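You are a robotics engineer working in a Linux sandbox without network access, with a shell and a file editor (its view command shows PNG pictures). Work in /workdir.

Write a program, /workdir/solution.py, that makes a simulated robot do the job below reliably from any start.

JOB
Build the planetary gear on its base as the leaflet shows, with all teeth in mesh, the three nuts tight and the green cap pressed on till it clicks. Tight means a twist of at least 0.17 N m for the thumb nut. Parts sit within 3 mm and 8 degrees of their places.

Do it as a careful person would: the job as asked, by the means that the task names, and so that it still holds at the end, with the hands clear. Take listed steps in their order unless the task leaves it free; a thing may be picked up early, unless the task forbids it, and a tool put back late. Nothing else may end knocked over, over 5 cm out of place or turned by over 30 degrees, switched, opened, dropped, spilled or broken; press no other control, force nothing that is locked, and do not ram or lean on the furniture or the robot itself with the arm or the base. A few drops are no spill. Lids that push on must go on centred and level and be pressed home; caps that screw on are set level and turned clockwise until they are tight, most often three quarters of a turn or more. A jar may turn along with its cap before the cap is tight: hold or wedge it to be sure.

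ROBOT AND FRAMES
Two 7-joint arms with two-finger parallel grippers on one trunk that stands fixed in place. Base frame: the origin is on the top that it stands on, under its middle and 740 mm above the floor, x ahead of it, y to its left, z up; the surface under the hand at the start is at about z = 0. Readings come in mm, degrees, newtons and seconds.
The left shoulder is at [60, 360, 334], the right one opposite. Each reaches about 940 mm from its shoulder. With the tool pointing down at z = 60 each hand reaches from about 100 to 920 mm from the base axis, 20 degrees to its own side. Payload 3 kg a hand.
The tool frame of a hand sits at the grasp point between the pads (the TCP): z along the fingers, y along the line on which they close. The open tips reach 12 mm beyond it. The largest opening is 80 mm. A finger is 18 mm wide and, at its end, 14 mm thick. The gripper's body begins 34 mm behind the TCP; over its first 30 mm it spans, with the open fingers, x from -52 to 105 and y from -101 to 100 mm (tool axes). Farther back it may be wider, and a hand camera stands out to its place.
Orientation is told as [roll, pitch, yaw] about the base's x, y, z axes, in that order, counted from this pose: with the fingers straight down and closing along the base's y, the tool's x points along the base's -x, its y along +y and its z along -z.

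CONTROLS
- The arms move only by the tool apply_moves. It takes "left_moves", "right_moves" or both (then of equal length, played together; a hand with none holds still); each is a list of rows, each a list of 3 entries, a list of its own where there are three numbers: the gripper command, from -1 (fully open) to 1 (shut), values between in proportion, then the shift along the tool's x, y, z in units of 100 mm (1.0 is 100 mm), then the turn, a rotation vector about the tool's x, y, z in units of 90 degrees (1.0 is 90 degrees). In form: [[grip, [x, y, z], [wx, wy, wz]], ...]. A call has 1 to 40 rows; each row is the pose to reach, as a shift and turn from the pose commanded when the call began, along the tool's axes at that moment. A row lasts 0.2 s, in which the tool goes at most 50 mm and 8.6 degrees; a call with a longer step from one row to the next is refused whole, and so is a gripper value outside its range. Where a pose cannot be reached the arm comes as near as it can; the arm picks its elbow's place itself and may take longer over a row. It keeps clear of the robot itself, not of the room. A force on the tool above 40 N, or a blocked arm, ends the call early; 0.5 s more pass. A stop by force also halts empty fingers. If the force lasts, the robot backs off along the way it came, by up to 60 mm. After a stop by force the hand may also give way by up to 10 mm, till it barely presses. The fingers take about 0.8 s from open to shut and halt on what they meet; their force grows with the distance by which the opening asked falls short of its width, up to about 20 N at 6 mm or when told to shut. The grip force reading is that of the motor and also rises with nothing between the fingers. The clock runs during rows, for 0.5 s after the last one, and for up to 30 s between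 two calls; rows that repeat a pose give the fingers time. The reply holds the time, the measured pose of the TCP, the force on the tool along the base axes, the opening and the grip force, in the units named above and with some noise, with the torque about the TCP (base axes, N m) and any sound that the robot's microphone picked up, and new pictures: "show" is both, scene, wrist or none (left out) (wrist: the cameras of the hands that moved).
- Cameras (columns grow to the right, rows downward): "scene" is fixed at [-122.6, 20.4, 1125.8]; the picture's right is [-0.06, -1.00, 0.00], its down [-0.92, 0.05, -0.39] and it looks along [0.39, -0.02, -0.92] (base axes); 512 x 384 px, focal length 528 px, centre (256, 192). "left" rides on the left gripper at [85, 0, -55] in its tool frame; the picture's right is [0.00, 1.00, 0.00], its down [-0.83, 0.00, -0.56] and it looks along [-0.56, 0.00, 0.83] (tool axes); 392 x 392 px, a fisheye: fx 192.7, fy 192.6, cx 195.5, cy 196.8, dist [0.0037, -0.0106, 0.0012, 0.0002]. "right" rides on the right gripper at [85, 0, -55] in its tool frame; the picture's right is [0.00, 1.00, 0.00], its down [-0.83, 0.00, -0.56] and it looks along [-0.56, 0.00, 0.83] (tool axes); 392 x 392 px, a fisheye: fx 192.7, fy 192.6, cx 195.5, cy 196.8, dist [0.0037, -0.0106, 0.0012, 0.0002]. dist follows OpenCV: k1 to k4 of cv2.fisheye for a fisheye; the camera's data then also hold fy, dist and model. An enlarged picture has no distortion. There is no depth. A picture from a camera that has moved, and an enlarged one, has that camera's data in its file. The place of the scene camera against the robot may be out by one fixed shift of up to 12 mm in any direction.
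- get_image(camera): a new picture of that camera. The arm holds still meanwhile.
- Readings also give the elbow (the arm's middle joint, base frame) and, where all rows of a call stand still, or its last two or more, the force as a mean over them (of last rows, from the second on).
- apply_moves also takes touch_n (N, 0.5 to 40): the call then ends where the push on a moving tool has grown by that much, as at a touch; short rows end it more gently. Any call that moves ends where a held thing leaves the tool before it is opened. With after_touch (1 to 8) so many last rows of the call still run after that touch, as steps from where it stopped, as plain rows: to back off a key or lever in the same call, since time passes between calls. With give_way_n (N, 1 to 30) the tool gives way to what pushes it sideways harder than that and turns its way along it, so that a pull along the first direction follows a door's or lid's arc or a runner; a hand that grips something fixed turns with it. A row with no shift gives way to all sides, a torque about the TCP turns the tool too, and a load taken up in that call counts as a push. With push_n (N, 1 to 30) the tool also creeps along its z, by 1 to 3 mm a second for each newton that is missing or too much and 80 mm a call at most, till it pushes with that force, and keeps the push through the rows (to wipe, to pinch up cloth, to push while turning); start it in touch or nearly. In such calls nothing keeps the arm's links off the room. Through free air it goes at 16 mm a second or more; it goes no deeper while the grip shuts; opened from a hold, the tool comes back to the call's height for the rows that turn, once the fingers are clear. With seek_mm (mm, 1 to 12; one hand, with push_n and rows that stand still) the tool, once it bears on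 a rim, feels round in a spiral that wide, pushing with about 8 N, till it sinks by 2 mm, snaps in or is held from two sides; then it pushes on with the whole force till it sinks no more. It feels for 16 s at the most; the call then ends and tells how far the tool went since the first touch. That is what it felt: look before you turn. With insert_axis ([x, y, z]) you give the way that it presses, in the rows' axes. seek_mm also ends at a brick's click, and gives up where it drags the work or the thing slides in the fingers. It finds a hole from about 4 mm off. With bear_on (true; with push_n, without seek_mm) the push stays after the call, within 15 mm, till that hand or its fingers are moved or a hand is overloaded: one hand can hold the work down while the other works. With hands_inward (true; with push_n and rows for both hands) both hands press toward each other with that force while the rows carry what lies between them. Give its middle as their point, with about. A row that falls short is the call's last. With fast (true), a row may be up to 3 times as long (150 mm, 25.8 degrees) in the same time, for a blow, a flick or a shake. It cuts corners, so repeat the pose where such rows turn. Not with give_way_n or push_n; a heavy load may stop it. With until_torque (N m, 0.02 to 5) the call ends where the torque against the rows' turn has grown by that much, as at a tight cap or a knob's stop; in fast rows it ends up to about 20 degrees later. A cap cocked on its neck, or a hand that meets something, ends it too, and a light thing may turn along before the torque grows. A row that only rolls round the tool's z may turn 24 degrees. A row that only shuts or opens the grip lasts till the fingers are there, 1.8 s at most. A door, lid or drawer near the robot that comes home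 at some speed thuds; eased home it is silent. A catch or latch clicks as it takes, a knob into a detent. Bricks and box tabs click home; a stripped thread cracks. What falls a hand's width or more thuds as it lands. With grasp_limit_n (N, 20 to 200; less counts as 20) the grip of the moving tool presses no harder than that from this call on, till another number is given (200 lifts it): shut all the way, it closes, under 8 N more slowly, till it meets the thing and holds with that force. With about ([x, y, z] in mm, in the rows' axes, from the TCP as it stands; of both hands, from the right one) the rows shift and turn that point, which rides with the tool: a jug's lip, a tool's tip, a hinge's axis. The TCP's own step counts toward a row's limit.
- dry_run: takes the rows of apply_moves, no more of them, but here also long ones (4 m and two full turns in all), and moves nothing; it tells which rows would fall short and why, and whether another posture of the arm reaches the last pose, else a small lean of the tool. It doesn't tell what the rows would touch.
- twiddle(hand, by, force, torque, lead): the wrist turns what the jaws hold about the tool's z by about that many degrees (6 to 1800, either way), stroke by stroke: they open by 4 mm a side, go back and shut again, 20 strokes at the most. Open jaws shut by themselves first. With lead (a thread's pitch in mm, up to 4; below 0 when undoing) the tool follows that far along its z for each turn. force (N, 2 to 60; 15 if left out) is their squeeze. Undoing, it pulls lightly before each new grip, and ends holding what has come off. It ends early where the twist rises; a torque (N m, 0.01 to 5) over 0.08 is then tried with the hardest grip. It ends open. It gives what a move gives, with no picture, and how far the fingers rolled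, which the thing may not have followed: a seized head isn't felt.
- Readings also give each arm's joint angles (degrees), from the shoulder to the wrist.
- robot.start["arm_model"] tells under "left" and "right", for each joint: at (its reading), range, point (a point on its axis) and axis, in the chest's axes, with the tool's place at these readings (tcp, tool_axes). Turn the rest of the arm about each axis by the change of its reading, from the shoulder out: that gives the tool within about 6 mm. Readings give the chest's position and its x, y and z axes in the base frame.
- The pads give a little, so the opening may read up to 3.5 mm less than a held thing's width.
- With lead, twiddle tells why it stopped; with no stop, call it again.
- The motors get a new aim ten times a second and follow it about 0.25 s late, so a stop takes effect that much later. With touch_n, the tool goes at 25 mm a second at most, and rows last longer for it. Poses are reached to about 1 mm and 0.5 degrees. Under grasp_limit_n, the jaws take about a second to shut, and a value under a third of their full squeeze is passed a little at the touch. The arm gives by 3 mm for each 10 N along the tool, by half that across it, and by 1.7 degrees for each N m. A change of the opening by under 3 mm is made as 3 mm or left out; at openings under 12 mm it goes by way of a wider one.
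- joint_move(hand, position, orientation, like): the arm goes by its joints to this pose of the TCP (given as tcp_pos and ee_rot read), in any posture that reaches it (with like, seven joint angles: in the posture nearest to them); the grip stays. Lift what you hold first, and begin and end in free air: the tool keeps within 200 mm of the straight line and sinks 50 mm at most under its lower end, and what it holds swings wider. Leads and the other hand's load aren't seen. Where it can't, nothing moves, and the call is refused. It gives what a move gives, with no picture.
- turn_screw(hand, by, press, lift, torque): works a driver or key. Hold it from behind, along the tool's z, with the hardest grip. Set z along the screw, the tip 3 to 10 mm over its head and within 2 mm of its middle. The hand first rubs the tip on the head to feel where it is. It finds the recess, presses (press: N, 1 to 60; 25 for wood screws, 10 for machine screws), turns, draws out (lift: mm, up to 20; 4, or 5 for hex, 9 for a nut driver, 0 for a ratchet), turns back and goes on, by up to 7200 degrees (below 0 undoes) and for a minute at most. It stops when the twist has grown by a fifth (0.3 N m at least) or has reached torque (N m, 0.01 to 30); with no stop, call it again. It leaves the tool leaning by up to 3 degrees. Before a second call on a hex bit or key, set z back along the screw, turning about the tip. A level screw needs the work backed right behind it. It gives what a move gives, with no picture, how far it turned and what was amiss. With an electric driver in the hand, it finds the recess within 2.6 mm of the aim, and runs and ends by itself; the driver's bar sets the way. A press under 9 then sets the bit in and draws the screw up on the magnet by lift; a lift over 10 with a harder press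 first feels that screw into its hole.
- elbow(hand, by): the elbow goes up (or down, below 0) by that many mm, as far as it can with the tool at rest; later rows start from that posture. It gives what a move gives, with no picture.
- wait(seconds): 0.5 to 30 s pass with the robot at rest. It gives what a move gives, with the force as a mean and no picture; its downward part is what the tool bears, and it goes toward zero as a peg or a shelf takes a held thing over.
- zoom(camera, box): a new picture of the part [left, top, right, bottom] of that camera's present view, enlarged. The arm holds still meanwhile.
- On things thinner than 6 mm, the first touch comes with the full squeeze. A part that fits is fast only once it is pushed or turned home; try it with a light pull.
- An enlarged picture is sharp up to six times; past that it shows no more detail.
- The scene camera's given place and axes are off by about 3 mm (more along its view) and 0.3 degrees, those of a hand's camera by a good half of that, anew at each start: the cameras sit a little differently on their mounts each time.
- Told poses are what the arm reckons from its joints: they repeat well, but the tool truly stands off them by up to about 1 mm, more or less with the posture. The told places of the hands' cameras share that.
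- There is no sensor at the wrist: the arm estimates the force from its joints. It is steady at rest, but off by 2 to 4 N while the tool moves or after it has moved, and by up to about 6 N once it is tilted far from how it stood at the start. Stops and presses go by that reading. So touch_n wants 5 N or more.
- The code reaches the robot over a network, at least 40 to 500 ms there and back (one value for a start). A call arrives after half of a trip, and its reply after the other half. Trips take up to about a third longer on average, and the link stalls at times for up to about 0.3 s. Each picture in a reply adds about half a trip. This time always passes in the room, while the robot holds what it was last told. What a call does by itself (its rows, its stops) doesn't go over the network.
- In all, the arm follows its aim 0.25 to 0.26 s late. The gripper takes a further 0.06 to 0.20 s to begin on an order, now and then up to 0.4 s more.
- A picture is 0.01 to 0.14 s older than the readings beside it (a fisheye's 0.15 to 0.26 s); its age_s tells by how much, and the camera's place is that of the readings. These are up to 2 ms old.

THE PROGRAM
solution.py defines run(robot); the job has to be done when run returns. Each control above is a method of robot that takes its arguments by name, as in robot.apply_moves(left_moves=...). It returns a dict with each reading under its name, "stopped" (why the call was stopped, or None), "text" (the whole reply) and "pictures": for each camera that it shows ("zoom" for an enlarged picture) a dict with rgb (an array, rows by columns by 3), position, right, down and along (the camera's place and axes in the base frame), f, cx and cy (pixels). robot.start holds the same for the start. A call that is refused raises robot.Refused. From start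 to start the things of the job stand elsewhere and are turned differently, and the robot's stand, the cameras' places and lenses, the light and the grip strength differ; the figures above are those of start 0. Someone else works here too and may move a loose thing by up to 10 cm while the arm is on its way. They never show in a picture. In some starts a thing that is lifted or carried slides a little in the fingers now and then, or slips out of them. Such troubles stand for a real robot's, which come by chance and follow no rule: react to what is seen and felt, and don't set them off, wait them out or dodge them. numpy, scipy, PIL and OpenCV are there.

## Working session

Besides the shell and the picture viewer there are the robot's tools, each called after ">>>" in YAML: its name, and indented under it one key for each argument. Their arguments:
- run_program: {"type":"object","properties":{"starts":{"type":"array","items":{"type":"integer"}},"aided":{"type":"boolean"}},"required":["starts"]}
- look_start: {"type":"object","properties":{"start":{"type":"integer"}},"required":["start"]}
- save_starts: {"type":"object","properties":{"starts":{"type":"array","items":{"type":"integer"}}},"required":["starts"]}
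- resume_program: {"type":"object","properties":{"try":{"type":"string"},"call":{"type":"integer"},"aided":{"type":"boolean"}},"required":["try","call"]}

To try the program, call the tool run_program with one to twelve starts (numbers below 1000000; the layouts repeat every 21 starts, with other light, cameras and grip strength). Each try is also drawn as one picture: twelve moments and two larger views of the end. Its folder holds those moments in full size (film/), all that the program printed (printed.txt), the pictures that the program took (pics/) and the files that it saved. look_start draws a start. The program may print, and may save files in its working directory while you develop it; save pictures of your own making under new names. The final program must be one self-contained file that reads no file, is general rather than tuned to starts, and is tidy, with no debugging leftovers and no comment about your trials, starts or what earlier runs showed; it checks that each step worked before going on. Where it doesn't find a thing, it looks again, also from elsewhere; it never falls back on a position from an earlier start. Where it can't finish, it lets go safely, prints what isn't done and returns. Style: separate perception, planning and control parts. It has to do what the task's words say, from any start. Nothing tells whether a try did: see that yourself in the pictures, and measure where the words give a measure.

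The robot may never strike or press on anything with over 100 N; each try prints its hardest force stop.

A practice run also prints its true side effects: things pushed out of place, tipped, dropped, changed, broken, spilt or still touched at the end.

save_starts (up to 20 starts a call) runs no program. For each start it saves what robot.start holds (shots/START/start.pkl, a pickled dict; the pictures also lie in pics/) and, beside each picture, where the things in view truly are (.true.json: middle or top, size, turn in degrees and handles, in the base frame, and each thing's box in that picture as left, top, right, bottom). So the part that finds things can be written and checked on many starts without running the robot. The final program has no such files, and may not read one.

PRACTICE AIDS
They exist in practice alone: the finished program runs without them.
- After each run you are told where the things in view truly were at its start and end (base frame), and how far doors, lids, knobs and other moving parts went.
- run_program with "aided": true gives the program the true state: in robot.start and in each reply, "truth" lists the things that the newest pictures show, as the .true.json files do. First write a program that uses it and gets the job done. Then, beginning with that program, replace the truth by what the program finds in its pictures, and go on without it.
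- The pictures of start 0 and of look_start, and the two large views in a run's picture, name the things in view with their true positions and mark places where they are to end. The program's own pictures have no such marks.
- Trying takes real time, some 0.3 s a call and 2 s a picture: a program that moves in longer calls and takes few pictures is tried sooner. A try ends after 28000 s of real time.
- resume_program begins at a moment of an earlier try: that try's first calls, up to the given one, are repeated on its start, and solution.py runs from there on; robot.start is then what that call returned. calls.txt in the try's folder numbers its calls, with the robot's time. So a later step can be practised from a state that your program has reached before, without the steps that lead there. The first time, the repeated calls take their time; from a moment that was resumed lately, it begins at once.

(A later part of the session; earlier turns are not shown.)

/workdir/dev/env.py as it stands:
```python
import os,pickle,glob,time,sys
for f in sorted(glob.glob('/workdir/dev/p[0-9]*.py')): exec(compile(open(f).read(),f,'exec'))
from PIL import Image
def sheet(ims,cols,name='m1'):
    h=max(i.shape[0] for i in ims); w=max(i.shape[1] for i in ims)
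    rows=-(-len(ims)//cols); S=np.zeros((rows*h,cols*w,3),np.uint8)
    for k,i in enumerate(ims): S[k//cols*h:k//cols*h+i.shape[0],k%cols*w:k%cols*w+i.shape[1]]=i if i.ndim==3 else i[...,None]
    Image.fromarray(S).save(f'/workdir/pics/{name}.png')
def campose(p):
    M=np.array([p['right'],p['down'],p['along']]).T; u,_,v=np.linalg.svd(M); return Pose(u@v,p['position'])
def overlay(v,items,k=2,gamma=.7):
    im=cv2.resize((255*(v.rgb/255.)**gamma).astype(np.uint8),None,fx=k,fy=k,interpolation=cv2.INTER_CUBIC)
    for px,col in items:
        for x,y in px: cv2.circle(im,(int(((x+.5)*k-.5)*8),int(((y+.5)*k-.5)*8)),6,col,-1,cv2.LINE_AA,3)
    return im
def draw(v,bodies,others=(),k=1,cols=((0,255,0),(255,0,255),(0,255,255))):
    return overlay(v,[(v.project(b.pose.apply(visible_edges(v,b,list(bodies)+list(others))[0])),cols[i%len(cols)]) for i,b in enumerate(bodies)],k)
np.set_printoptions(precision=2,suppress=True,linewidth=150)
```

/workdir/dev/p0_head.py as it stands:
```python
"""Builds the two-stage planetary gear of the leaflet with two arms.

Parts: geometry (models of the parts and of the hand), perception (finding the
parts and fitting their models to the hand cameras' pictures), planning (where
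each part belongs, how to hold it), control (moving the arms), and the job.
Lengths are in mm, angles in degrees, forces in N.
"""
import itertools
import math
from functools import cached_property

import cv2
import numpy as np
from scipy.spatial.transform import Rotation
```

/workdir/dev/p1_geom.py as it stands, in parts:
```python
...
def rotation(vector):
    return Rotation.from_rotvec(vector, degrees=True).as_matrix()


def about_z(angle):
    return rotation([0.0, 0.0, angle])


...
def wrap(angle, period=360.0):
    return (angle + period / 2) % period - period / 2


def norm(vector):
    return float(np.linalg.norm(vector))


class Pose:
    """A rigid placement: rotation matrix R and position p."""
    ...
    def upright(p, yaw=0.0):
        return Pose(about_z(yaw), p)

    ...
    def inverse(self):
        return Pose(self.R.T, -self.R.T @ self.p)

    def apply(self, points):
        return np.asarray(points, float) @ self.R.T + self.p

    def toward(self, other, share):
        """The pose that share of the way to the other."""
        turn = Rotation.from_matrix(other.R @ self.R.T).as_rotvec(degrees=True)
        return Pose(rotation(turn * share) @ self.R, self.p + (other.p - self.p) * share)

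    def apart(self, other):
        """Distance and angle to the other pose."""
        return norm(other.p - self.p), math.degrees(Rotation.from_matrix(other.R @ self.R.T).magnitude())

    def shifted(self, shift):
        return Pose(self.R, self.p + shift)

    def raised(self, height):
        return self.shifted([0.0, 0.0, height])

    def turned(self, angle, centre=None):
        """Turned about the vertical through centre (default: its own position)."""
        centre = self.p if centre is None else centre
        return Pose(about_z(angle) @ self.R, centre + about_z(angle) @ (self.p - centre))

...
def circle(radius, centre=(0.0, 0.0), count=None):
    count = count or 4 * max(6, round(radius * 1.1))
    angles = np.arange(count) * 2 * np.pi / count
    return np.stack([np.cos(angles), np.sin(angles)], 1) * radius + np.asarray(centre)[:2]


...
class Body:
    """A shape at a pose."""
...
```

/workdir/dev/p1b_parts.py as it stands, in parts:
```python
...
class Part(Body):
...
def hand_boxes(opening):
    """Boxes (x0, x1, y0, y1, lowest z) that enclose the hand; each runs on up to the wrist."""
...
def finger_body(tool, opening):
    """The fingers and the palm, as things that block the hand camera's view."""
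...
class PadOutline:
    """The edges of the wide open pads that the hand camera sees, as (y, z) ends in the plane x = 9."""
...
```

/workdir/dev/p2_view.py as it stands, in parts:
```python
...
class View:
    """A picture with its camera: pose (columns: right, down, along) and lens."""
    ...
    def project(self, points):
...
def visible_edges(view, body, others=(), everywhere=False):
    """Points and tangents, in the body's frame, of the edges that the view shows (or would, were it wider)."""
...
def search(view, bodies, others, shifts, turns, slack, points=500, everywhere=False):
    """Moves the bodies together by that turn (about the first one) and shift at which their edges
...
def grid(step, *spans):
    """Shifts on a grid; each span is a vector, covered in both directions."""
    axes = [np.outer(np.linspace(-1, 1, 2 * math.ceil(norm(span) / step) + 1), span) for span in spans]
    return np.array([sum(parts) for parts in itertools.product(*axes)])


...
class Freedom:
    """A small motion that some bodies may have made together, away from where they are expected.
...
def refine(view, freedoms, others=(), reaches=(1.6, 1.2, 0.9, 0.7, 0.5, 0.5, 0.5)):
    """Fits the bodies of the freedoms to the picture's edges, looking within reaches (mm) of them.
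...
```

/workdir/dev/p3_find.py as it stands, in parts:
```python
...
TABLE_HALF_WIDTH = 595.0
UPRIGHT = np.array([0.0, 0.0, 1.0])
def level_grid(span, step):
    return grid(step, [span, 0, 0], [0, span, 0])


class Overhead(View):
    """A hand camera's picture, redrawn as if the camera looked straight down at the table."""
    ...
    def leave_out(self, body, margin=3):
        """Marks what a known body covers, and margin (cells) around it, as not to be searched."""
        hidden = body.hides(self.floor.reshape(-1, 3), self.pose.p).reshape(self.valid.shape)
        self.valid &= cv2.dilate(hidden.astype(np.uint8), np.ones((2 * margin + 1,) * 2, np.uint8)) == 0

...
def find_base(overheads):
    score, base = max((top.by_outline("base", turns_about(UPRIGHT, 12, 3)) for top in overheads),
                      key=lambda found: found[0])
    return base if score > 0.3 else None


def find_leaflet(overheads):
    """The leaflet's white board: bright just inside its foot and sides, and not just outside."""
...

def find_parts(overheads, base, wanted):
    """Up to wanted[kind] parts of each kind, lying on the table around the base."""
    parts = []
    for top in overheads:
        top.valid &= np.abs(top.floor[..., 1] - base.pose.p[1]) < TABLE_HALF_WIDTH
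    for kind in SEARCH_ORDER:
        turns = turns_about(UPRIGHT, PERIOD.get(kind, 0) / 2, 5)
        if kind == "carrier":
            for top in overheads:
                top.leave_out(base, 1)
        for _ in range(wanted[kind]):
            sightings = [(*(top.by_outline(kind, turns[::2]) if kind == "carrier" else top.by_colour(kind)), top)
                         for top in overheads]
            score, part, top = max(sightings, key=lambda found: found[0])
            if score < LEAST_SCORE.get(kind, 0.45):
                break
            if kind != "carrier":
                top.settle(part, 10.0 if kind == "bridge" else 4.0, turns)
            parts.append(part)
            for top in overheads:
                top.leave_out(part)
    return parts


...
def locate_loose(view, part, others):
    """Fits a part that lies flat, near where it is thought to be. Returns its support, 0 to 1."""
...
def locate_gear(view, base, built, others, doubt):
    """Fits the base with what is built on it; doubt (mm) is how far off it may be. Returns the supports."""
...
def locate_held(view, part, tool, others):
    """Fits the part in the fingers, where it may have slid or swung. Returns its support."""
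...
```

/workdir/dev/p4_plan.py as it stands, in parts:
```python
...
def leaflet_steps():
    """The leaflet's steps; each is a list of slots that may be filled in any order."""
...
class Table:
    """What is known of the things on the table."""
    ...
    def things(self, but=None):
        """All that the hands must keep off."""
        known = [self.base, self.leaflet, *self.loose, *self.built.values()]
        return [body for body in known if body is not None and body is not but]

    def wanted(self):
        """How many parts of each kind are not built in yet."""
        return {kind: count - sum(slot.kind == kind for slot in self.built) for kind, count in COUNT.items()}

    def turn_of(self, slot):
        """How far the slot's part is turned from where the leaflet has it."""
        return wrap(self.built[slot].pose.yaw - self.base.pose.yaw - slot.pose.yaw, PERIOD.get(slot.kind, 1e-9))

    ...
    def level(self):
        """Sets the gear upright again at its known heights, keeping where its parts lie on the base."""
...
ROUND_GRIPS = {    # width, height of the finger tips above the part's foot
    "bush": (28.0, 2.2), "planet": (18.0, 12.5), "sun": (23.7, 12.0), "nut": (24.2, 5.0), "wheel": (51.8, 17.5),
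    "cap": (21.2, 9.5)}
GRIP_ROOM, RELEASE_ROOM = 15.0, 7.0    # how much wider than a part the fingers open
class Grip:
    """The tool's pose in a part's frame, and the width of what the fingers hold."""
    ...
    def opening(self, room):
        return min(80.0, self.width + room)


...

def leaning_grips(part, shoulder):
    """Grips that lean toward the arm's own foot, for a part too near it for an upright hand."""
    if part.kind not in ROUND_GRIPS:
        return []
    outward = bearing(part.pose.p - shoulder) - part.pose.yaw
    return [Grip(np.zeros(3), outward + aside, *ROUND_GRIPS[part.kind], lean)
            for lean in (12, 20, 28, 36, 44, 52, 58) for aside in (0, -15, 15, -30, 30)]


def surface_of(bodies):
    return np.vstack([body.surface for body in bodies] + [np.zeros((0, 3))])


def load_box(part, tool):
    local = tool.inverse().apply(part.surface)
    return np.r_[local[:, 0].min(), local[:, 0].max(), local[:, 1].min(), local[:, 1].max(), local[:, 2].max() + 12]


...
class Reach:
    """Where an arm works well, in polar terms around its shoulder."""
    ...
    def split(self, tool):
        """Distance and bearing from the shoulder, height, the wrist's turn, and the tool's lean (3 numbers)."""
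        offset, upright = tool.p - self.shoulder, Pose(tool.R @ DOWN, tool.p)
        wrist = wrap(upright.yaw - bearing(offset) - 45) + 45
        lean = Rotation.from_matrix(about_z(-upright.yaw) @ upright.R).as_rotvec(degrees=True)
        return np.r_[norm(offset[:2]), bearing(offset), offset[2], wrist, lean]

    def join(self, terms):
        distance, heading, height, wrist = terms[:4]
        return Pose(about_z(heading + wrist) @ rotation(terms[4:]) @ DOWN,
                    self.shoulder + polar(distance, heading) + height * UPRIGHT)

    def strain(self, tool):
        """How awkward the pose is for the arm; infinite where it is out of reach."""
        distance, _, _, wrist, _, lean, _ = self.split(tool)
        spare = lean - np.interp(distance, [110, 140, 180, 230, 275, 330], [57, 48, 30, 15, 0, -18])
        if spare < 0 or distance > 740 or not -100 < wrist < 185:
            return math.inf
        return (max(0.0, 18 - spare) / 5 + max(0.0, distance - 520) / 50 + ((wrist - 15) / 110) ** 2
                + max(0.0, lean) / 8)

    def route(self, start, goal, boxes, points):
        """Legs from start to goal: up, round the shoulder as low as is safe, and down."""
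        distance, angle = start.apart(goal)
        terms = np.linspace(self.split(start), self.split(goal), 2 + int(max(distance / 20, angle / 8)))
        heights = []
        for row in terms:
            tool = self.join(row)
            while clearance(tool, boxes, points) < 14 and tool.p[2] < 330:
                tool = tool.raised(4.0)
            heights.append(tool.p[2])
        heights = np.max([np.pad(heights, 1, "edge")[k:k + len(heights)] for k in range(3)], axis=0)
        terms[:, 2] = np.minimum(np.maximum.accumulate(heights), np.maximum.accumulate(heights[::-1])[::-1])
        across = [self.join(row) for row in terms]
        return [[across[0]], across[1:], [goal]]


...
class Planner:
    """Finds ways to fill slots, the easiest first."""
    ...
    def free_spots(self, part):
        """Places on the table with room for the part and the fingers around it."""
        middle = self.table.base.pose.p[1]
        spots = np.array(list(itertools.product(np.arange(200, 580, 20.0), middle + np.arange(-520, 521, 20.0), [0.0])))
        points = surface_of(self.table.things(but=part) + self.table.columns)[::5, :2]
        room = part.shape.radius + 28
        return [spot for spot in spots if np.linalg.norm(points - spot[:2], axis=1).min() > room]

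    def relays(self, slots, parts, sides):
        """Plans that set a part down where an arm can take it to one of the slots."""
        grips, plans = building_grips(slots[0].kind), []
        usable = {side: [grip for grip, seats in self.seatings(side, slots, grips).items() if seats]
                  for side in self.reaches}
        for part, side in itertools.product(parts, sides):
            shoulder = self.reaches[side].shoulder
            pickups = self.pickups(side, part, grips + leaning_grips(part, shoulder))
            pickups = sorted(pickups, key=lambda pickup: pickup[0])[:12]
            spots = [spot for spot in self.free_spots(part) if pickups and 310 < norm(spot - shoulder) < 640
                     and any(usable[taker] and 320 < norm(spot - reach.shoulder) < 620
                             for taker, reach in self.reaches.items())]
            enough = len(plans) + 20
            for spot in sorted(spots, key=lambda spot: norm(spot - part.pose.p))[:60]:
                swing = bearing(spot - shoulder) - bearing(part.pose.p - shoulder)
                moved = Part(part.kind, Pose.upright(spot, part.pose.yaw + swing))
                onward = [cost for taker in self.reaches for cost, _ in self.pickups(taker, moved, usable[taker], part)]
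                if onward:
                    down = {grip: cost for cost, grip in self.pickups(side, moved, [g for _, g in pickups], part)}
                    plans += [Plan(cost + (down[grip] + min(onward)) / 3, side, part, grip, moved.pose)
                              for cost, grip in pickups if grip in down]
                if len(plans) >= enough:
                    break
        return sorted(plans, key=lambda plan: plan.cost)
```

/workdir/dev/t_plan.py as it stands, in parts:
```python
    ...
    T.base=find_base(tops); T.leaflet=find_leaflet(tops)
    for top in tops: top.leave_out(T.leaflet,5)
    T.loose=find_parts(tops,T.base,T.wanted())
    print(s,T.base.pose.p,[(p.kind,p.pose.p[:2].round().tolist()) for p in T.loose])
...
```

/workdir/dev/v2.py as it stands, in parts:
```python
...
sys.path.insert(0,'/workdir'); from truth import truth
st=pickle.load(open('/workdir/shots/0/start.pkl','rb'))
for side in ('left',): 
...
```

```bash
cd /workdir/dev; python3 - <<'E'
s=open('p4_plan.py').read()
a=s.index('def leaning_grips'); b=s.index('def surface_of')
s=s[:a]+'''def leaning_grips(kind):
    """Grips for a part that lies too near the arm's foot, or the gear, for an upright hand."""
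    if kind not in ROUND_GRIPS:
        return []
    return [Grip(np.zeros(3), yaw, *ROUND_GRIPS[kind], lean)
            for lean in (12, 20, 28, 36, 44, 51, 57) for yaw in range(0, 360, 10)]


'''+s[b:]
a=s.index('        distance, _, _, wrist, _, lean, _'); b=s.index('    def route')
s=s[:a]+'''        distance, heading, _, wrist = self.split(tool)[:4]
        outward, sideways, up = about_z(-heading) @ -tool.R[:, 2]
        inward, aside = math.degrees(math.atan2(outward, up)), math.degrees(math.asin(sideways))
        spare = inward - np.interp(distance, [110, 140, 180, 230, 275, 330, 500], [56, 48, 30, 15, 0, -18, -45])
        stretch = distance + 250 * outward
        if spare < 0 or stretch > 740 or abs(aside) > 30 or not -100 < wrist < 185:
            return math.inf
        return (max(0.0, 18 - spare) / 5 + max(0.0, stretch - 520) / 50 + ((wrist - 15) / 110) ** 2
                + math.hypot(inward, 1.5 * aside) / 8)

'''+s[b:]
s=s.replace("leaning_grips(part, shoulder))","leaning_grips(part.kind))")
open('p4_plan.py','w').write(s)
E
cat > p5_arm.py <<'E'


# =============================================================================
# Control
# =============================================================================

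class Trouble(Exception):
    """A step did not go as planned."""


def tool_pose(reply, side):
    turn = Rotation.from_euler("xyz", reply[f"{side}_ee_rot"], degrees=True).as_matrix()
    return Pose(turn @ DOWN, reply[f"{side}_tcp_pos"])


def camera_pose(picture):
    axes = np.array([picture["right"], picture["down"], picture["along"]]).T
    return Pose(Rotation.from_matrix(axes).as_matrix(), picture["position"])


def paced(waypoints, step, turn):
    """Poses along the waypoints, at most step (mm) and turn (degrees) apart, that start and end gently."""
    efforts = [max(np.divide(a.apart(b), (step, turn))) for a, b in zip(waypoints, waypoints[1:])]
    marks = np.r_[0.0, np.cumsum(efforts)]
    if marks[-1] < 0.01:
        return []
    count = math.ceil(marks[-1]) + (2 if step > 8 else 0)
    strides = np.minimum(1.0, np.minimum(np.arange(1, count + 1), np.arange(count, 0, -1)) / (3 if step > 8 else 1))
    places = np.interp(np.cumsum(strides) / strides.sum() * marks[-1], marks, np.arange(len(marks)))
    index = np.minimum(places.astype(int), len(efforts) - 1)
    return [waypoints[i].toward(waypoints[i + 1], place - i) for i, place in zip(index, places)]


class Camera:
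    """A hand's camera. Its place on the hand is calibrated on the open finger pads."""

    def __init__(self, robot, side):
        self.robot, self.side = robot, side
        self.sample = robot.start["pictures"][side]
        self.told = tool_pose(robot.start, side).inverse() @ camera_pose(self.sample)
        pads = Body(PadOutline(), Pose.upright(np.zeros(3)))
        view = View(self.sample, self.told)
        search(view, [pads], [], grid(0.7, *5.0 * np.eye(3)), [np.eye(3)], 0.4)
        refine(view, [Freedom([pads], [3, 3, 3, 0, 0, 0], pads.pose)], reaches=(1.0, 0.8, 0.6, 0.6))
        self.mount = self.told.shifted(-pads.pose.p)

    def look(self, tool, points=None):
        """A picture, enlarged around the points if given, and the tool's pose as it was taken."""
        box = None if points is None else self.box_around(tool, points)
        if box is None:
            picture = self.robot.get_image(camera=self.side)["pictures"][self.side]
        else:
            picture = self.robot.zoom(camera=self.side, box=box)["pictures"]["zoom"]
        tool = camera_pose(picture) @ self.told.inverse()
        return View(picture, tool @ self.mount), tool

    def box_around(self, tool, points):
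        """The part of the fisheye picture whose enlargement shows the points; None if they fill too much of it."""
        view = View(self.sample, tool @ self.mount)
        local = view.pose.inverse().apply(points)
        slopes = local[:, :2] / np.maximum(local[:, 2:], 1.0)
        middle, half = (slopes.min(0) + slopes.max(0)) / 2, max(np.ptp(slopes, axis=0).max() / 2, 0.2)
        if half > 0.85:
            return None
        corners = middle + half * np.array([[-1, -1], [1, -1], [-1, 1], [1, 1]])
        (a, b, c, d) = view.project(view.pose.apply(np.c_[corners, np.ones(4)]))
        box = [max(a[0], c[0]), max(a[1], b[1]), min(b[0], d[0]), min(c[1], d[1])]
        return [int(edge) for edge in np.clip(np.round(box), 0, view.rgb.shape[0])]


class Arm:
    """An arm with its gripper. aim is the pose last commanded, tool the pose last measured."""

    def __init__(self, robot, side):
        self.robot, self.side = robot, side
        self.camera = Camera(robot, side)
        shoulder = np.array(robot.start["chest position"]) + robot.start["arm_model"][side]["point"][0]
        self.reach = Reach(shoulder)
        self.grip = -1.0
        self.read(robot.start)
        self.aim = self.tool

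    def read(self, reply):
        self.reply = reply
        self.tool, self.opening = tool_pose(reply, self.side), reply[f"{self.side}_opening"]

    def rows(self, poses):
        steps = [self.aim.inverse() @ pose for pose in poses]
        return {f"{self.side}_moves": [
            [self.grip, (step.p / 100).tolist(), (Rotation.from_matrix(step.R).as_rotvec(degrees=True) / 90).tolist()]
            for step in steps]}

    def play(self, poses, **options):
        """Goes through the poses; returns why it was stopped, or None."""
        while poses:
            count = next((n for n, pose in enumerate(poses) if n == 40 or self.aim.apart(pose)[1] > 160), len(poses))
            self.read(self.robot.apply_moves(**self.rows(poses[:count]), **options))
            self.aim, poses = poses[count - 1], poses[count:]
            if self.reply["stopped"] or set(options) - {"touch_n"}:
                self.aim = self.tool
                return self.reply["stopped"]
            if self.aim.apart(self.tool)[0] > 8:
                self.aim = self.tool
                return "fell short"
        return None

    def travel(self, legs, step=44.0, turn=7.8):
        """Goes along the legs through free air."""
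        poses, start = [], self.aim
        for leg in legs:
            poses += paced([start] + leg, step, turn)
            start = leg[-1]
        stopped = self.play(poses)
        if stopped:
            raise Trouble(f"the {self.side} arm was stopped: {stopped}")

    def glide(self, goal, step=6.0):
        """A short, slow move through free air; it also tells where the arm's aim really is."""
        self.travel([[goal]], step, step / 2)
        self.aim = self.aim.toward(self.tool, 0.25)

    def feel(self, goal, step, force=8.0):
        """Moves toward the goal until the tool meets something; returns whether it did."""
        return self.play(paced([self.aim, goal], step, 2.0), touch_n=force) is not None

    def reaches(self, poses):
        """Whether the arm could go through the poses."""
        return "fall short" not in self.robot.dry_run(**self.rows(poses))["text"]

    def open_to(self, opening):
        self.grip = 1 - opening / 40
        self.play([self.aim])

    def shut(self):
        self.grip = 1.0
        self.play([self.aim, self.aim])

    def holds(self, width):
        return width - 4.5 < self.opening < width + 2.5

    def fingers(self, tool):
        return finger_body(tool, self.opening)

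    def twist(self, angle, lead, torque):
        self.read(self.robot.twiddle(hand=self.side, by=angle, lead=lead, torque=torque))
        self.aim, self.grip = self.tool, 1 - self.opening / 40
E
cat > p6_job.py <<'E'


# =============================================================================
# The job
# =============================================================================

def overlook(x, y, z, lean=20.0, yaw=0.0):
    """A tool pose from which the hand's camera looks down at the table."""
    return Pose(about_z(yaw) @ rotation([0, lean, 0]) @ DOWN, [x, y, z])


class Job:
    SIGN = {"left": 1, "right": -1}
    TRIES = 6

    def __init__(self, robot):
        self.arms = {side: Arm(robot, side) for side in self.SIGN}
        self.table = Table([arm.reach.shoulder for arm in self.arms.values()])
        self.planner = Planner(self.table, {side: arm.reach for side, arm in self.arms.items()})
        self.steps = leaflet_steps()
        self.parked = set()
        self.seen_gear = set()
        self.held = None    # (arm, part, grip, the part's pose in the tool's frame)

    # --- getting about ---

    def go(self, arm, goal):
        """Takes the hand, with what it holds, to the goal on a safe route."""
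        boxes, load = hand_boxes(max(arm.opening, 40 * (1 - arm.grip))), None
        if self.held and self.held[0] is arm:
            _, load, _, in_tool = self.held
            load.pose = arm.aim @ in_tool
            boxes = np.vstack([boxes, load_box(load, arm.aim)])
        self.parked.discard(arm.side)
        arm.travel(arm.reach.route(arm.aim, goal, boxes, surface_of(self.table.things(but=load))))

    def park(self, arm):
        if arm.side not in self.parked:
            if arm.aim.p[2] < 200:
                self.go(arm, arm.aim.raised(200 - arm.aim.p[2]))
            self.go(arm, arm.reach.join([400, 45 * self.SIGN[arm.side], 300, 0, 0, 0, 0]))
            self.parked.add(arm.side)

    def use(self, side):
        """The arm on that side, with the other one out of its way."""
        for arm in self.arms.values():
            if arm.side != side:
                self.park(arm)
        return self.arms[side]

    # --- looking for things ---

    def overhead(self, arm):
        view, tool = arm.camera.look(arm.tool)
        return Overhead(view, self.table.columns + [arm.fingers(tool)])

    def survey(self):
        """Finds the base, the leaflet and all loose parts; looks from more places while some are missing."""
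        table, overheads = self.table, []
        for arm in sorted(self.arms.values(), key=lambda arm: self.SIGN[arm.side] * arm.aim.p[1]):
            arm.grip = -1.0
            self.go(arm, arm.aim.raised(max(0.0, (200 if table.leaflet else 330) - arm.aim.p[2])))
            self.go(arm, overlook(430, 300 * self.SIGN[arm.side], 330))
        overheads += [self.overhead(arm) for arm in self.arms.values()]
        for side, viewpoint in self.more_viewpoints():
            table.base = table.base or find_base(overheads)
            table.leaflet = table.leaflet or find_leaflet(overheads)
            if table.base and table.leaflet:
                table.loose = find_parts(overheads, table.base, [table.leaflet, *table.built.values()], table.wanted())
                if len(table.loose) == sum(table.wanted().values()):
                    return
            if viewpoint is not None:
                arm = self.use(side)
                self.go(arm, viewpoint)
                overheads.append(self.overhead(arm))
        if not table.base:
            raise Trouble("the base is not to be seen")

    def more_viewpoints(self):
        middle = self.table.base.pose.p[1] if self.table.base else 0.0
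        for x, aside, z in ((430, 120, 210), (450, 420, 220), (380, 60, 260)):
            for side, sign in self.SIGN.items():
                yield side, overlook(x, middle + sign * aside, z)
        yield None, None

    def sight(self, arm, part):
        """Takes a close look at a loose part, from above it."""
        view, tool = arm.camera.look(arm.tool, np.vstack([part.surface + step for step in level_grid(14, 28)]))
        others = [arm.fingers(tool), self.table.base] + [p for p in self.table.loose if p is not part]
        if locate_loose(view, part, others) < 0.5:
            raise Trouble(f"the {part.kind} is not where it was")

    def look_at_gear(self, arm, points, part=None):
        """Fits the gear, and the part in the fingers if given. Returns the supports and the tool's pose."""
        view, tool = arm.camera.look(arm.tool, points)
        table, fingers = self.table, arm.fingers(tool)
        table.level()
        held = []
        if part:
            part.pose, held = tool @ self.held[3], [part]
        doubt = 2.5 if arm.side in self.seen_gear else 7.0
        support = {}
        if part:
            support[part] = locate_held(view, part, tool, [fingers])
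        support.update(locate_gear(view, table.base, table.built.values(), [fingers] + held, doubt))
        self.seen_gear.add(arm.side)
        return support, tool

    # --- taking and placing ---

    def choose(self, slots, parts, sides, near=None):
        """The easiest plan that the arm can really follow: straight into the gear, or else by way of the table."""
        for find in (self.planner.direct, self.planner.relays):
            plans, refused = find(slots, parts, sides), []
            if near:
                plans.sort(key=lambda plan: plan.cost + near.apart(plan.grasp)[1] / 15)
            for plan in plans:
                if len(refused) == 14:
                    break
                if any(pose.apart(bad)[0] < 20 and pose.apart(bad)[1] < 7 and side == plan.side
                       for side, bad in refused for pose in (plan.grasp, plan.release)):
                    continue
                arm = self.use(plan.side)
                if not arm.reaches([self.hover(plan), plan.grasp, plan.grasp.raised(40)]):
                    refused.append((plan.side, plan.grasp))
                elif not arm.reaches([self.hover(plan), plan.release.raised(60), plan.release]):
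                    refused.append((plan.side, plan.release))
                else:
                    return plan
        return None

    @staticmethod
    def hover(plan):
        return plan.grasp.shifted(-(85 if plan.part.shape.radius > 60 else 50) * plan.grasp.R[:, 2])

    def fetch(self, slots):
        """Picks up a part for one of the slots; returns the plan for it."""
        kind = slots[0].kind
        for _ in range(4):
            plan = self.choose(slots, [part for part in self.table.loose if part.kind == kind], self.arms)
            if not plan:
                raise Trouble(f"no {kind} is within reach")
            arm = self.use(plan.side)
            arm.grip = 1 - plan.grip.opening(GRIP_ROOM) / 40
            self.go(arm, self.hover(plan))
            self.sight(arm, plan.part)
            plan = self.choose(slots, [plan.part], [arm.side], near=arm.aim)
            if plan:
                self.grasp(arm, plan)
                return plan
        raise Trouble(f"there is no room to grip a {kind}")

    def grasp(self, arm, plan):
        part, grip = plan.part, plan.grip
        arm.grip = 1 - grip.opening(GRIP_ROOM) / 40
        above = plan.grasp.shifted(-(part.shape.height + 8) * plan.grasp.R[:, 2])
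        if arm.aim.apart(above)[1] > 25:
            self.go(arm, self.hover(plan))
        arm.travel([[above]], 16.0, 6.0)
        if arm.feel(plan.grasp, 5.0) and arm.tool.apart(plan.grasp)[0] > 1.5:
            raise Trouble(f"the fingers met something above the {part.kind}")
        arm.shut()
        if not arm.holds(grip.width):
            raise Trouble(f"the fingers missed the {part.kind}")
        in_tool = arm.tool.inverse() @ part.pose
        self.held = (arm, part, grip, in_tool.shifted([0, grip.pose.inverse().p[1] - in_tool.p[1], 0]))

    def let_go(self, rise):
        arm, _, grip, _ = self.held
        arm.open_to(grip.opening(RELEASE_ROOM))
        self.held = None
        arm.travel([[arm.aim.shifted(-rise * arm.aim.R[:, 2])]], 16.0)

    def check_hold(self):
        arm, part, grip, _ = self.held
        if not arm.holds(grip.width):
            raise Trouble(f"the {part.kind} slipped out of the fingers")

    def set_down(self, goal):
        """Puts the held part down on the table."""
        arm, part, _, in_tool = self.held
        release = goal @ in_tool.inverse()
        self.go(arm, release.raised(14))
        self.check_hold()
        arm.feel(release.raised(-1.0), 3.0, 6.0)
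        part.pose = goal
        self.let_go(45.0)

    def line_up(self, plan):
        """Looks at the held part over its slot; returns the tool's pose with the part seated."""
        arm, part, grip, in_tool = self.held
        goal = self.turned_like(plan)
        big = part.shape.radius > 60
        self.go_over(arm, (goal @ in_tool.inverse()).raised(plan.slot.entry + (12 if big else 16)))
        self.check_hold()
        around = goal.p + np.c_[circle(max(part.shape.radius + 8, 40.0)), np.zeros(len(circle(max(part.shape.radius + 8, 40.0))))]
        part.pose = arm.tool @ in_tool
        support, tool = self.look_at_gear(arm, np.vstack([around, part.surface, part.surface + 8 * UPRIGHT]), part)
        if support[part] < 0.4:
            raise Trouble(f"the {part.kind} sits askew in the fingers")
        in_tool = tool.inverse() @ part.pose
        self.held = (arm, part, grip, in_tool)
        return self.turned_like(plan) @ in_tool.inverse()

    def go_over(self, arm, pose):
        if norm((pose.p - arm.aim.p)[:2]) > 6:
            self.go(arm, pose.raised(5))
        arm.glide(pose)

    def turned_like(self, plan):
        """The slot's goal as now known, turned to the like position that the plan has chosen."""
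        goal = self.table.goal(plan.slot)
        turn = plan.goal.yaw - goal.yaw
        return goal.turned(turn - wrap(turn, PERIOD.get(plan.slot.kind, 1e-9)))

    def lower(self, arm, seat, entry):
        """Lowers the held part toward its seat; returns how far short of it the part stopped."""
        arm.glide(seat.raised(entry + 7))
        arm.glide(seat.raised(entry + 2), 2.0)
        depth = min(entry, 5.0)
        if not arm.feel(seat.raised(entry - depth), 1.5) and entry > depth:
            arm.feel(seat, 4.0)
        return arm.tool.p[2] - seat.p[2]

    def insert(self, plan):
        """Seats the held part in its slot."""
        arm, slot = self.arms[plan.side], plan.slot
        for _ in range(3):
            seat = self.line_up(plan)
            if slot.kind == "wheel":
                short = self.find_flats(arm, seat, slot.entry)
            else:
                short = self.lower(arm, seat, slot.entry)
            self.check_hold()
            if short < {"nut": slot.entry + 1.5, "cap": slot.entry - 2}.get(slot.kind, 1.3):
                return
        raise Trouble(f"the {slot.name} does not go into its place")

    def find_flats(self, arm, seat, entry):
        """The wheel's socket is hidden: tries it on the sun's hexagon at one turn after another."""
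        for turn in range(0, 64, 7):
            short = self.lower(arm, seat.turned(turn), entry)
            if short < 1.3:
                break
            arm.glide(seat.turned(turn).raised(entry + 3), 3.0)
        return short

    def tighten(self, arm):
        for _ in range(4):
            arm.twist(1080, 1.0, 0.25)
            print(arm.reply["text"])
            if arm.reply["stopped"]:
                return
        raise Trouble("the nut does not get tight")

    def press_home(self, arm, cap):
        arm.shut()
        arm.glide(Pose(arm.aim.R, cap.pose.p + (cap.shape.height + TIP + 10) * UPRIGHT))
        arm.feel(arm.aim.raised(-12), 2.0, 6.0)
        arm.play([arm.aim] * 15, push_n=29)
        print(arm.reply["text"])
        arm.travel([[arm.aim.raised(30)]], 16.0)

    def fill(self, slots):
        """Fills one of the slots, or brings a part for them within reach."""
        plan = self.fetch(slots)
        if not plan.slot:
            self.set_down(plan.goal)
            return
        arm, part, slot = self.arms[plan.side], plan.part, plan.slot
        self.insert(plan)
        if slot.kind == "nut":
            self.tighten(arm)
        seated = arm.tool @ self.held[3]
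        part.pose = Pose.upright([*seated.p[:2], self.table.goal(slot).p[2]], seated.yaw)
        self.let_go(28.0)
        if slot.kind == "cap":
            self.press_home(arm, part)
        self.table.loose.remove(part)
        self.table.built[slot] = part
        support, _ = self.look_at_gear(arm, np.vstack([part.surface + step for step in level_grid(20, 40)]))
        if support[part] < 0.4:
            print(f"the {slot.name} looks out of place")

    def recover(self):
        """Puts down what is held and looks at everything anew."""
        if self.held:
            arm, part, grip, in_tool = self.held
            if arm.holds(grip.width):
                pose = arm.aim @ in_tool
                spots = [spot for spot in self.planner.free_spots(part) if 330 < norm(spot - arm.reach.shoulder) < 560]
                self.set_down(Pose.upright(min(spots, key=lambda spot: norm(spot - pose.p)), pose.yaw))
            self.held = None
        self.survey()

    def build(self):
        for step in self.steps:
            troubles = 0
            while slots := [slot for slot in step if slot not in self.table.built]:
                try:
                    self.fill(slots)
                except Trouble as trouble:
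                    print(trouble)
                    troubles += 1
                    if troubles == self.TRIES:
                        raise
                    self.recover()

    def withdraw(self):
        for arm in self.arms.values():
            self.park(arm)


def run(robot):
    job = Job(robot)
    try:
        job.survey()
        job.build()
        print("The gear is built.")
    except Trouble as trouble:
        missing = [slot.name for step in job.steps for slot in step if slot not in job.table.built]
        print(f"Stopped because {trouble}. Not done: {', '.join(missing)}.")
    job.withdraw()
E
python3 - <<'E'
s=open('/workdir/dev/p3_find.py').read()
s=s.replace('''def find_parts(overheads, base, wanted):
    """Up to wanted[kind] parts of each kind, lying on the table around the base."""
    parts = []
    for top in overheads:
        top.valid &= np.abs(top.floor[..., 1] - base.pose.p[1]) < TABLE_HALF_WIDTH
''','''def find_parts(overheads, base, known, wanted):
    """Up to wanted[kind] parts of each kind that lie around the base, other than the known bodies."""
    parts, overheads = [], [copy.copy(top) for top in overheads]
    for top in overheads:
        top.valid = top.valid & (np.abs(top.floor[..., 1] - base.pose.p[1]) < TABLE_HALF_WIDTH)
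        for body in known:
            top.leave_out(body, 4)
''')
open('/workdir/dev/p3_find.py','w').write(s)
s=open('/workdir/dev/p0_head.py').read().replace("import itertools","import copy\nimport itertools")
open('/workdir/dev/p0_head.py','w').write(s)
s=open('/workdir/dev/t_plan.py').read().replace("    for top in tops: top.leave_out(T.leaflet,5)\n","").replace("find_parts(tops,T.base,T.wanted())","find_parts(tops,T.base,[T.leaflet],T.wanted())")
open('/workdir/dev/t_plan.py','w').write(s)
import pickle
st=pickle.load(open('/workdir/shots/0/start.pkl','rb')); print(st.keys())
E
python3 t_plan.py 5 | grep -A1 -E "relay|NO"; head -30 /workdir/runs/007_start0/calls.txt | cut -c1-150
```

```text
dict_keys(['stopped', 'text', 'time', 'left_tcp_pos', 'left_ee_rot', 'left_ft_force', 'left_torque', 'left_opening', 'left_grip_force', 'left_joint angles', 'left_elbow', 'right_tcp_pos', 'right_ee_rot', 'right_ft_force', 'right_torque', 'right_opening', 'right_grip_force', 'right_joint angles', 'right_elbow', 'chest position', 'chest axes', 'pictures', 'arm_model'])
  relay right 166 7.1 lean 28 [240.   2.  27.  -2.] [343.  22.  27.  -2.] z [59, 59, 59] 2.9
planet 1b right 171 5.1 lean 0.0 [345.  22.  24.  48.] [401.  61.  50.   4.] z [44, 68, 88, 128, 88] 0.2
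--
  relay right 113 11.2 lean 51 [168. -10.  27.   5.] [331. -23.  27.   5.] z [59, 59, 59] 2.3
planet 2c right 84 5.3 lean 0.0 [327. -23.  24.  45.] [406.  52.  76. -17.] z [44, 58, 60, 61, 71, 81, 91, 109] 0.2
  relay right 65 14.2 lean 51 [131.  25.  27.  -0.] [331. -23.  27.  -0.] z [59, 59, 59, 59, 59] 1.9
planet 2a right 84 5.4 lean 0.0 [327. -23.  24.  50.] [456.  57.  76. -12.] z [44, 59, 60, 60, 65, 74, 83, 129, 131] 0.2
  relay left 21 15.0 lean 57 [126.  39.  27.   1.] [338.  16.  27.   1.] z [59, 59, 63, 79] 0.4
planet 2b left 87 5.2 lean 0.0 [332.  16.  24.  -9.] [419. -62.  76.  47.] z [44, 57, 57, 58, 67, 76, 105, 112, 109] 0.1
--
NO PLAN ['nut b'] 1
wheel left 84 2.8 lean 0.0 [462.   1.  30. -11.] [437. -58. 100.  28.] z [58, 82, 155, 145, 145, 145, 145, 145] 0.2
1 1.8 s apply_moves
2 3.0 s apply_moves
3 3.1 s get_image
4 4.8 s apply_moves
5 4.9 s dry_run
6 5.0 s dry_run
7 5.1 s dry_run
8 5.2 s dry_run
9 5.3 s dry_run
10 5.4 s dry_run
11 5.5 s dry_run
12 5.6 s dry_run
13 5.7 s dry_run
14 5.8 s dry_run
15 6.1 s dry_run
16 6.2 s dry_run
17 6.3 s dry_run
18 6.4 s dry_run
19 6.5 s dry_run
20 6.6 s dry_run
21 6.7 s dry_run
22 6.8 s dry_run
23 6.9 s dry_run
24 7.0 s dry_run
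25 7.1 s dry_run
26 7.2 s dry_run
27 7.3 s dry_run
28 7.4 s dry_run
29 7.6 s dry_run
30 7.7 s dry_run
```

```bash
cd /workdir/dev; cat > dbg.py <<'E'


# ---- development wrapper ----
import pickle as _pk, traceback as _tb, time as _time
np.set_printoptions(precision=2, suppress=True, linewidth=170)
_LOG = open('log.txt', 'w', buffering=1)
_S = {'n': 0, 't': 0.0, 'k': 0, 'job': None}
def _log(*a): print(f"[{_S['n']} {_S['t']:.0f}]", *a, file=_LOG)
_print = print
def print(*a, **k):
    if 'file' in k: return _print(*a, **k)
    _print(f"[{_S['n']} {_S['t']:.0f}]", *a); _print('PRINT', *a, file=_LOG)
class _Proxy:
    def __init__(s, r): s._r = r; s.start = r.start; s.Refused = r.Refused
    def __getattr__(s, name):
        f = getattr(s._r, name)
        def call(**kw):
            _S['n'] += 1
            r = f(**kw)
            if r.get('time'): _S['t'] = r['time']
            side = kw.get('hand') or ('left' if 'left_moves' in kw else 'right' if 'right_moves' in kw else None)
            o = {k: v for k, v in kw.items() if not k.endswith('_moves')}
            if name == 'dry_run':
                if 'fall short' in r['text']: _log('  dry', side, r['text'][:260].replace('\n', ' '))
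            elif side:
                extra = [l for l in r['text'].split('\n') if not l.startswith(('left_', 'right_', 'time', 'chest'))]
                _log(' ', name[:5], side[0], len(kw.get(side + '_moves', [])), o or '', r[side + '_tcp_pos'], r[side + '_ee_rot'], 'F', r[side + '_ft_force'], 'T', r[side + '_torque'], 'o', r[side + '_opening'], 'q7', r[side + '_joint angles'][6], r['stopped'] or '', ' | '.join(extra)[:400])
            else: _log(' ', name, o)
            return r
        return call
def _P(p): return (p.R.copy(), p.p.copy())
def _pose_text(p): return f"{p.p} yaw {p.yaw:.1f} tilt {p.tilt:.1f}"
def _kind(b): return getattr(b, 'kind', None)
def _shot(name, view, before, bodies, others):
    _S['k'] += 1
    tag = f"L{_S['n']:04d}_{name}"
    pic = dict(rgb=view.rgb, f=view.focal[0], fy=view.focal[1], cx=view.centre[0] + .5, cy=view.centre[1] + .5, dist=view.distortion, model='fisheye' if view.distortion is not None else None)
    _pk.dump(dict(pic=pic, pose=_P(view.pose), before=before, after=[(b.kind, _P(b.pose)) for b in bodies], fingers=_S.get('fingers')), open(tag + '.pkl', 'wb'))
    k = 2
    im = cv2.resize((255 * (view.rgb / 255.) ** .75).astype(np.uint8), None, fx=k, fy=k, interpolation=cv2.INTER_CUBIC)
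    for i, b in enumerate(bodies):
        for x, y in view.project(b.pose.apply(visible_edges(view, b, list(bodies) + list(others))[0])):
            cv2.circle(im, (int(((x + .5) * k - .5) * 8), int(((y + .5) * k - .5) * 8)), 7, ((0, 255, 0), (255, 0, 255), (0, 255, 255))[i % 3], -1, cv2.LINE_AA, 3)
    cv2.putText(im, tag, (5, 22), 0, .7, (255, 255, 255), 2)
    cv2.imwrite(tag + '.jpg', im[..., ::-1], [cv2.IMWRITE_JPEG_QUALITY, 88])
def _wrap(cls, name):
    def deco(g):
        f = getattr(cls, name)
        setattr(cls, name, lambda *a, **k: g(f, *a, **k))
    return deco
@_wrap(Camera, 'look')
def _(f, self, *a, **k):
    view, tool = f(self, *a, **k); _S['view'] = view; _S['tool'] = tool
    _S['fingers'] = (_P(tool), _S['job'].arms[self.side].opening)
    return view, tool
@_wrap(Job, 'overhead')
def _(f, self, arm):
    r = f(self, arm); _shot('survey', _S['view'], [], [], []); return r
@_wrap(Job, 'survey')
def _(f, self):
    f(self); t = self.table
    _log('SURVEY base', _pose_text(t.base.pose), 'leaflet', t.leaflet and t.leaflet.pose.p, [(p.kind, p.pose.p[:2].round().tolist(), round(p.pose.yaw)) for p in t.loose])
_ll = locate_loose
def locate_loose(view, part, others, *a, **k):
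    before = [(b.kind, _P(b.pose)) for b in [part] + [o for o in others if _kind(o)]]; old = part.pose
    r = _ll(view, part, others, *a, **k)
    _log('SIGHT', part.kind, f'support {r:.2f}', _pose_text(part.pose), 'moved', part.pose.p - old.p)
    _shot('sight_' + part.kind, view, before, [part], others); return r
@_wrap(Job, 'look_at_gear')
def _(f, self, arm, points, part=None, *a, **k):
    t = self.table; t.level(); bodies = [t.base] + list(t.built.values()) + ([part] if part else [])
    old = {b: b.pose for b in bodies}; t0 = _time.process_time(); held = self.held and self.held[3]
    support, tool = f(self, arm, points, part, *a, **k)
    if part: old[part] = tool @ held
    _log('GEAR', f'cpu {_time.process_time() - t0:.1f} base {support[t.base]:.2f}', _pose_text(t.base.pose), 'moved', t.base.pose.p - old[t.base].p)
    for slot, p in t.built.items():
        if support[p] > 0:
            loc = t.base.pose.inverse() @ p.pose
            _log('      ', slot.name, f'{support[p]:.2f}', loc.p - slot.pose.p, f'turn {t.turn_of(slot):.1f} tilt {loc.tilt:.1f}')
    if part:
        d = tool.inverse() @ part.pose
        _log('   HELD', part.kind, f'{support[part]:.2f}', 'shift', d.p - held.p, 'turn', Rotation.from_matrix(d.R @ held.R.T).as_rotvec(degrees=True))
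    _shot(('held_' + part.kind) if part else 'check', _S['view'], [(b.kind, _P(old[b])) for b in bodies], bodies, [arm.fingers(tool)])
    return support, tool
@_wrap(Job, 'choose')
def _(f, self, *a, **k):
    p = f(self, *a, **k)
    if p:
        R = self.arms[p.side].reach
        _log('PLAN', p.slot.name if p.slot else 'relay ' + p.part.kind, p.side, f'cost {p.cost:.1f} lean {p.grip.lean}', p.grasp.p, R.split(p.grasp)[:4].round(), '->', p.release.p, R.split(p.release)[:4].round())
    else: _log('PLAN none')
    return p
@_wrap(Job, 'lower')
def _(f, self, arm, seat, *a, **k):
    _log('SEAT', seat.p, Rotation.from_matrix(seat.R @ DOWN).as_euler('xyz', degrees=True))
    r = f(self, arm, seat, *a, **k); _log('LOWER short', np.round(r, 2), 'off', arm.tool.p - seat.p); return r
def _dump(job):
    t = job.table
    held = job.held and (job.held[0].side, t.loose.index(job.held[1]), (_P(job.held[2].pose), job.held[2].width, job.held[2].lean), _P(job.held[3]))
    _pk.dump(dict(n=_S['n'], arms={s: dict(aim=_P(a.aim), tool=_P(a.tool), grip=a.grip, opening=a.opening, told=_P(a.camera.told), mount=_P(a.camera.mount), sample=dict(a.camera.sample), shoulder=a.reach.shoulder) for s, a in job.arms.items()},
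                  base=_P(t.base.pose), leaflet=t.leaflet and _P(t.leaflet.pose), loose=[(p.kind, _P(p.pose)) for p in t.loose], built={s.name: _P(p.pose) for s, p in t.built.items()}, parked=job.parked, seen=job.seen_gear, held=held),
             open(f"S{_S['n']:04d}.pkl", 'wb'))
@_wrap(Job, 'fill')
def _(f, self, slots):
    _dump(self); _log('=== FILL', [s.name for s in slots])
    if STOP_AT and slots[0].name.startswith(STOP_AT): raise SystemExit
    f(self, slots)
def _restore(robot, path):
    d = _pk.load(open(path, 'rb')); job = Job.__new__(Job); job.arms = {}; _S['n'] = d['n']
    for s, a in d['arms'].items():
        arm = job.arms[s] = Arm.__new__(Arm); cam = arm.camera = Camera.__new__(Camera)
        arm.robot = cam.robot = robot; arm.side = cam.side = s
        arm.aim, arm.tool, arm.grip, arm.opening, arm.reach = Pose(*a['aim']), Pose(*a['tool']), a['grip'], a['opening'], Reach(a['shoulder'])
        cam.told, cam.mount, cam.sample = Pose(*a['told']), Pose(*a['mount']), a['sample']
    _A = Arm; globals()['Arm'] = lambda r, s: job.arms[s]
    job.__init__(robot); globals()['Arm'] = _A
    t = job.table; t.base = Part('base', Pose(*d['base'])); t.leaflet = Body(LEAFLET, Pose(*d['leaflet']))
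    t.loose = [Part(k, Pose(*p)) for k, p in d['loose']]
    names = {s.name: s for step in job.steps for s in step}
    t.built = {names[n]: Part(names[n].kind, Pose(*p)) for n, p in d['built'].items()}
    job.parked, job.seen_gear = d['parked'], d['seen']
    return job
@_wrap(Job, '__init__')
def _(f, self, robot):
    _S['job'] = self; f(self, robot)
    _log('MOUNT', {s: a.camera.mount.p - a.camera.told.p for s, a in self.arms.items()})
_run = run
def run(robot):
    robot = _Proxy(robot)
    try:
        if RESUME:
            job = _restore(robot, RESUME)
            if 'experiment' in globals(): experiment(job, robot)
            else: job.build(); job.withdraw()
        else: _run(robot)
    except SystemExit: print('stopped for practice')
    except Exception: print(_tb.format_exc())
E
cat > build.py <<'E'
import sys,glob,argparse
ap=argparse.ArgumentParser(); ap.add_argument('--final',action='store_true'); ap.add_argument('--resume'); ap.add_argument('--stop'); ap.add_argument('--extra'); a=ap.parse_args()
s=''.join(open(f).read() for f in sorted(glob.glob('/workdir/dev/p[0-9]*.py')))
if not a.final:
    s+=f'\nRESUME={a.resume!r}\nSTOP_AT={a.stop!r}\n'+open('/workdir/dev/dbg.py').read()
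    if a.extra: s+=open(a.extra).read()
compile(s,'solution.py','exec'); open('/workdir/solution.py','w').write(s); print(len(s.splitlines()),'lines')
E
python3 - <<'E'
s=open('/workdir/dev/p6_job.py').read()
s=s.replace("self.TRIES:","self.TRIES:").replace("    TRIES = 6","    TRIES = 2")
open('/workdir/dev/p6_job.py','w').write(s)
E
python3 build.py --stop "carrier 2"
```

```text
1618 lines
```

>>> run_program:
  starts: [0]

```text
start 0: the program ran to its end; ended at 120 s after 71 calls; force stops 0; side effects: gear bush is still touched; picture: runs/008_start0/film.png
truly, at the start (base frame, mm): bronze bush middle [520.0, 245.0, 5.0], turned -76.0 degrees; planet carrier middle [364.0, 198.0, 11.0], turned -100.0 degrees; ring gear middle [167.0, 72.0, 13.0], turned -74.0 degrees; planet gear middle [198.0, 263.0, 9.0], turned -69.0 degrees; planet gear middle [266.0, 252.0, 9.0], turned -71.0 degrees; planet gear middle [219.0, 375.0, 9.0], turned -57.0 degrees; sun gear middle [439.0, 293.0, 12.0], turned -75.0 degrees; planet carrier middle [424.0, -122.0, 11.0], turned -111.0 degrees; ring gear middle [224.0, -143.0, 13.0], turned -72.0 degrees; planet gear middle [208.0, -276.0, 9.0], turned -103.0 degrees; planet gear middle [295.0, -282.0, 9.0], turned -87.0 degrees; planet gear middle [176.0, -376.0, 9.0], turned -89.0 degrees; sun gear middle [456.0, -478.0, 12.0], turned -72.0 degrees; top bridge middle [450.0, -344.0, 8.0], turned -89.0 degrees; white handwheel middle [466.0, 369.0, 14.0], turned -68.0 degrees; thumb nut middle [426.0, 85.0, 7.0], turned -125.0 degrees
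truly, at the end (base frame, mm): bronze bush middle [339.0, -642.0, 289.0], turned 119.0 degrees; planet carrier middle [364.0, 198.0, 11.0], turned -100.0 degrees; ring gear middle [167.0, 72.0, 13.0], turned -74.0 degrees; planet gear middle [198.0, 263.0, 9.0], turned -69.0 degrees; planet gear middle [266.0, 252.0, 9.0], turned -71.0 degrees; planet gear middle [219.0, 375.0, 9.0], turned -57.0 degrees; sun gear middle [439.0, 293.0, 12.0], turned -75.0 degrees; planet carrier middle [424.0, -122.0, 11.0], turned -111.0 degrees; ring gear middle [224.0, -143.0, 13.0], turned -72.0 degrees; planet gear middle [208.0, -276.0, 9.0], turned -103.0 degrees; planet gear middle [295.0, -282.0, 9.0], turned -87.0 degrees; planet gear middle [176.0, -376.0, 9.0], turned -89.0 degrees; sun gear middle [456.0, -478.0, 12.0], turned -72.0 degrees; top bridge middle [450.0, -344.0, 8.0], turned -89.0 degrees; white handwheel middle [466.0, 369.0, 14.0], turned -68.0 degrees; thumb nut middle [426.0, 85.0, 7.0], turned -125.0 degrees
[34 56] the bush does not go into its place
[69 113] the bush does not go into its place
[69 113] Stopped because the bush does not go into its place. Not done: bush, carrier 1, ring 1, planet 1a, planet 1b, planet 1c, sun 1, carrier 2, ring 2, planet 2a, planet 2b, planet 2c, sun 2, bridge, nut a, nut b, nut c, wheel, cap.
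```

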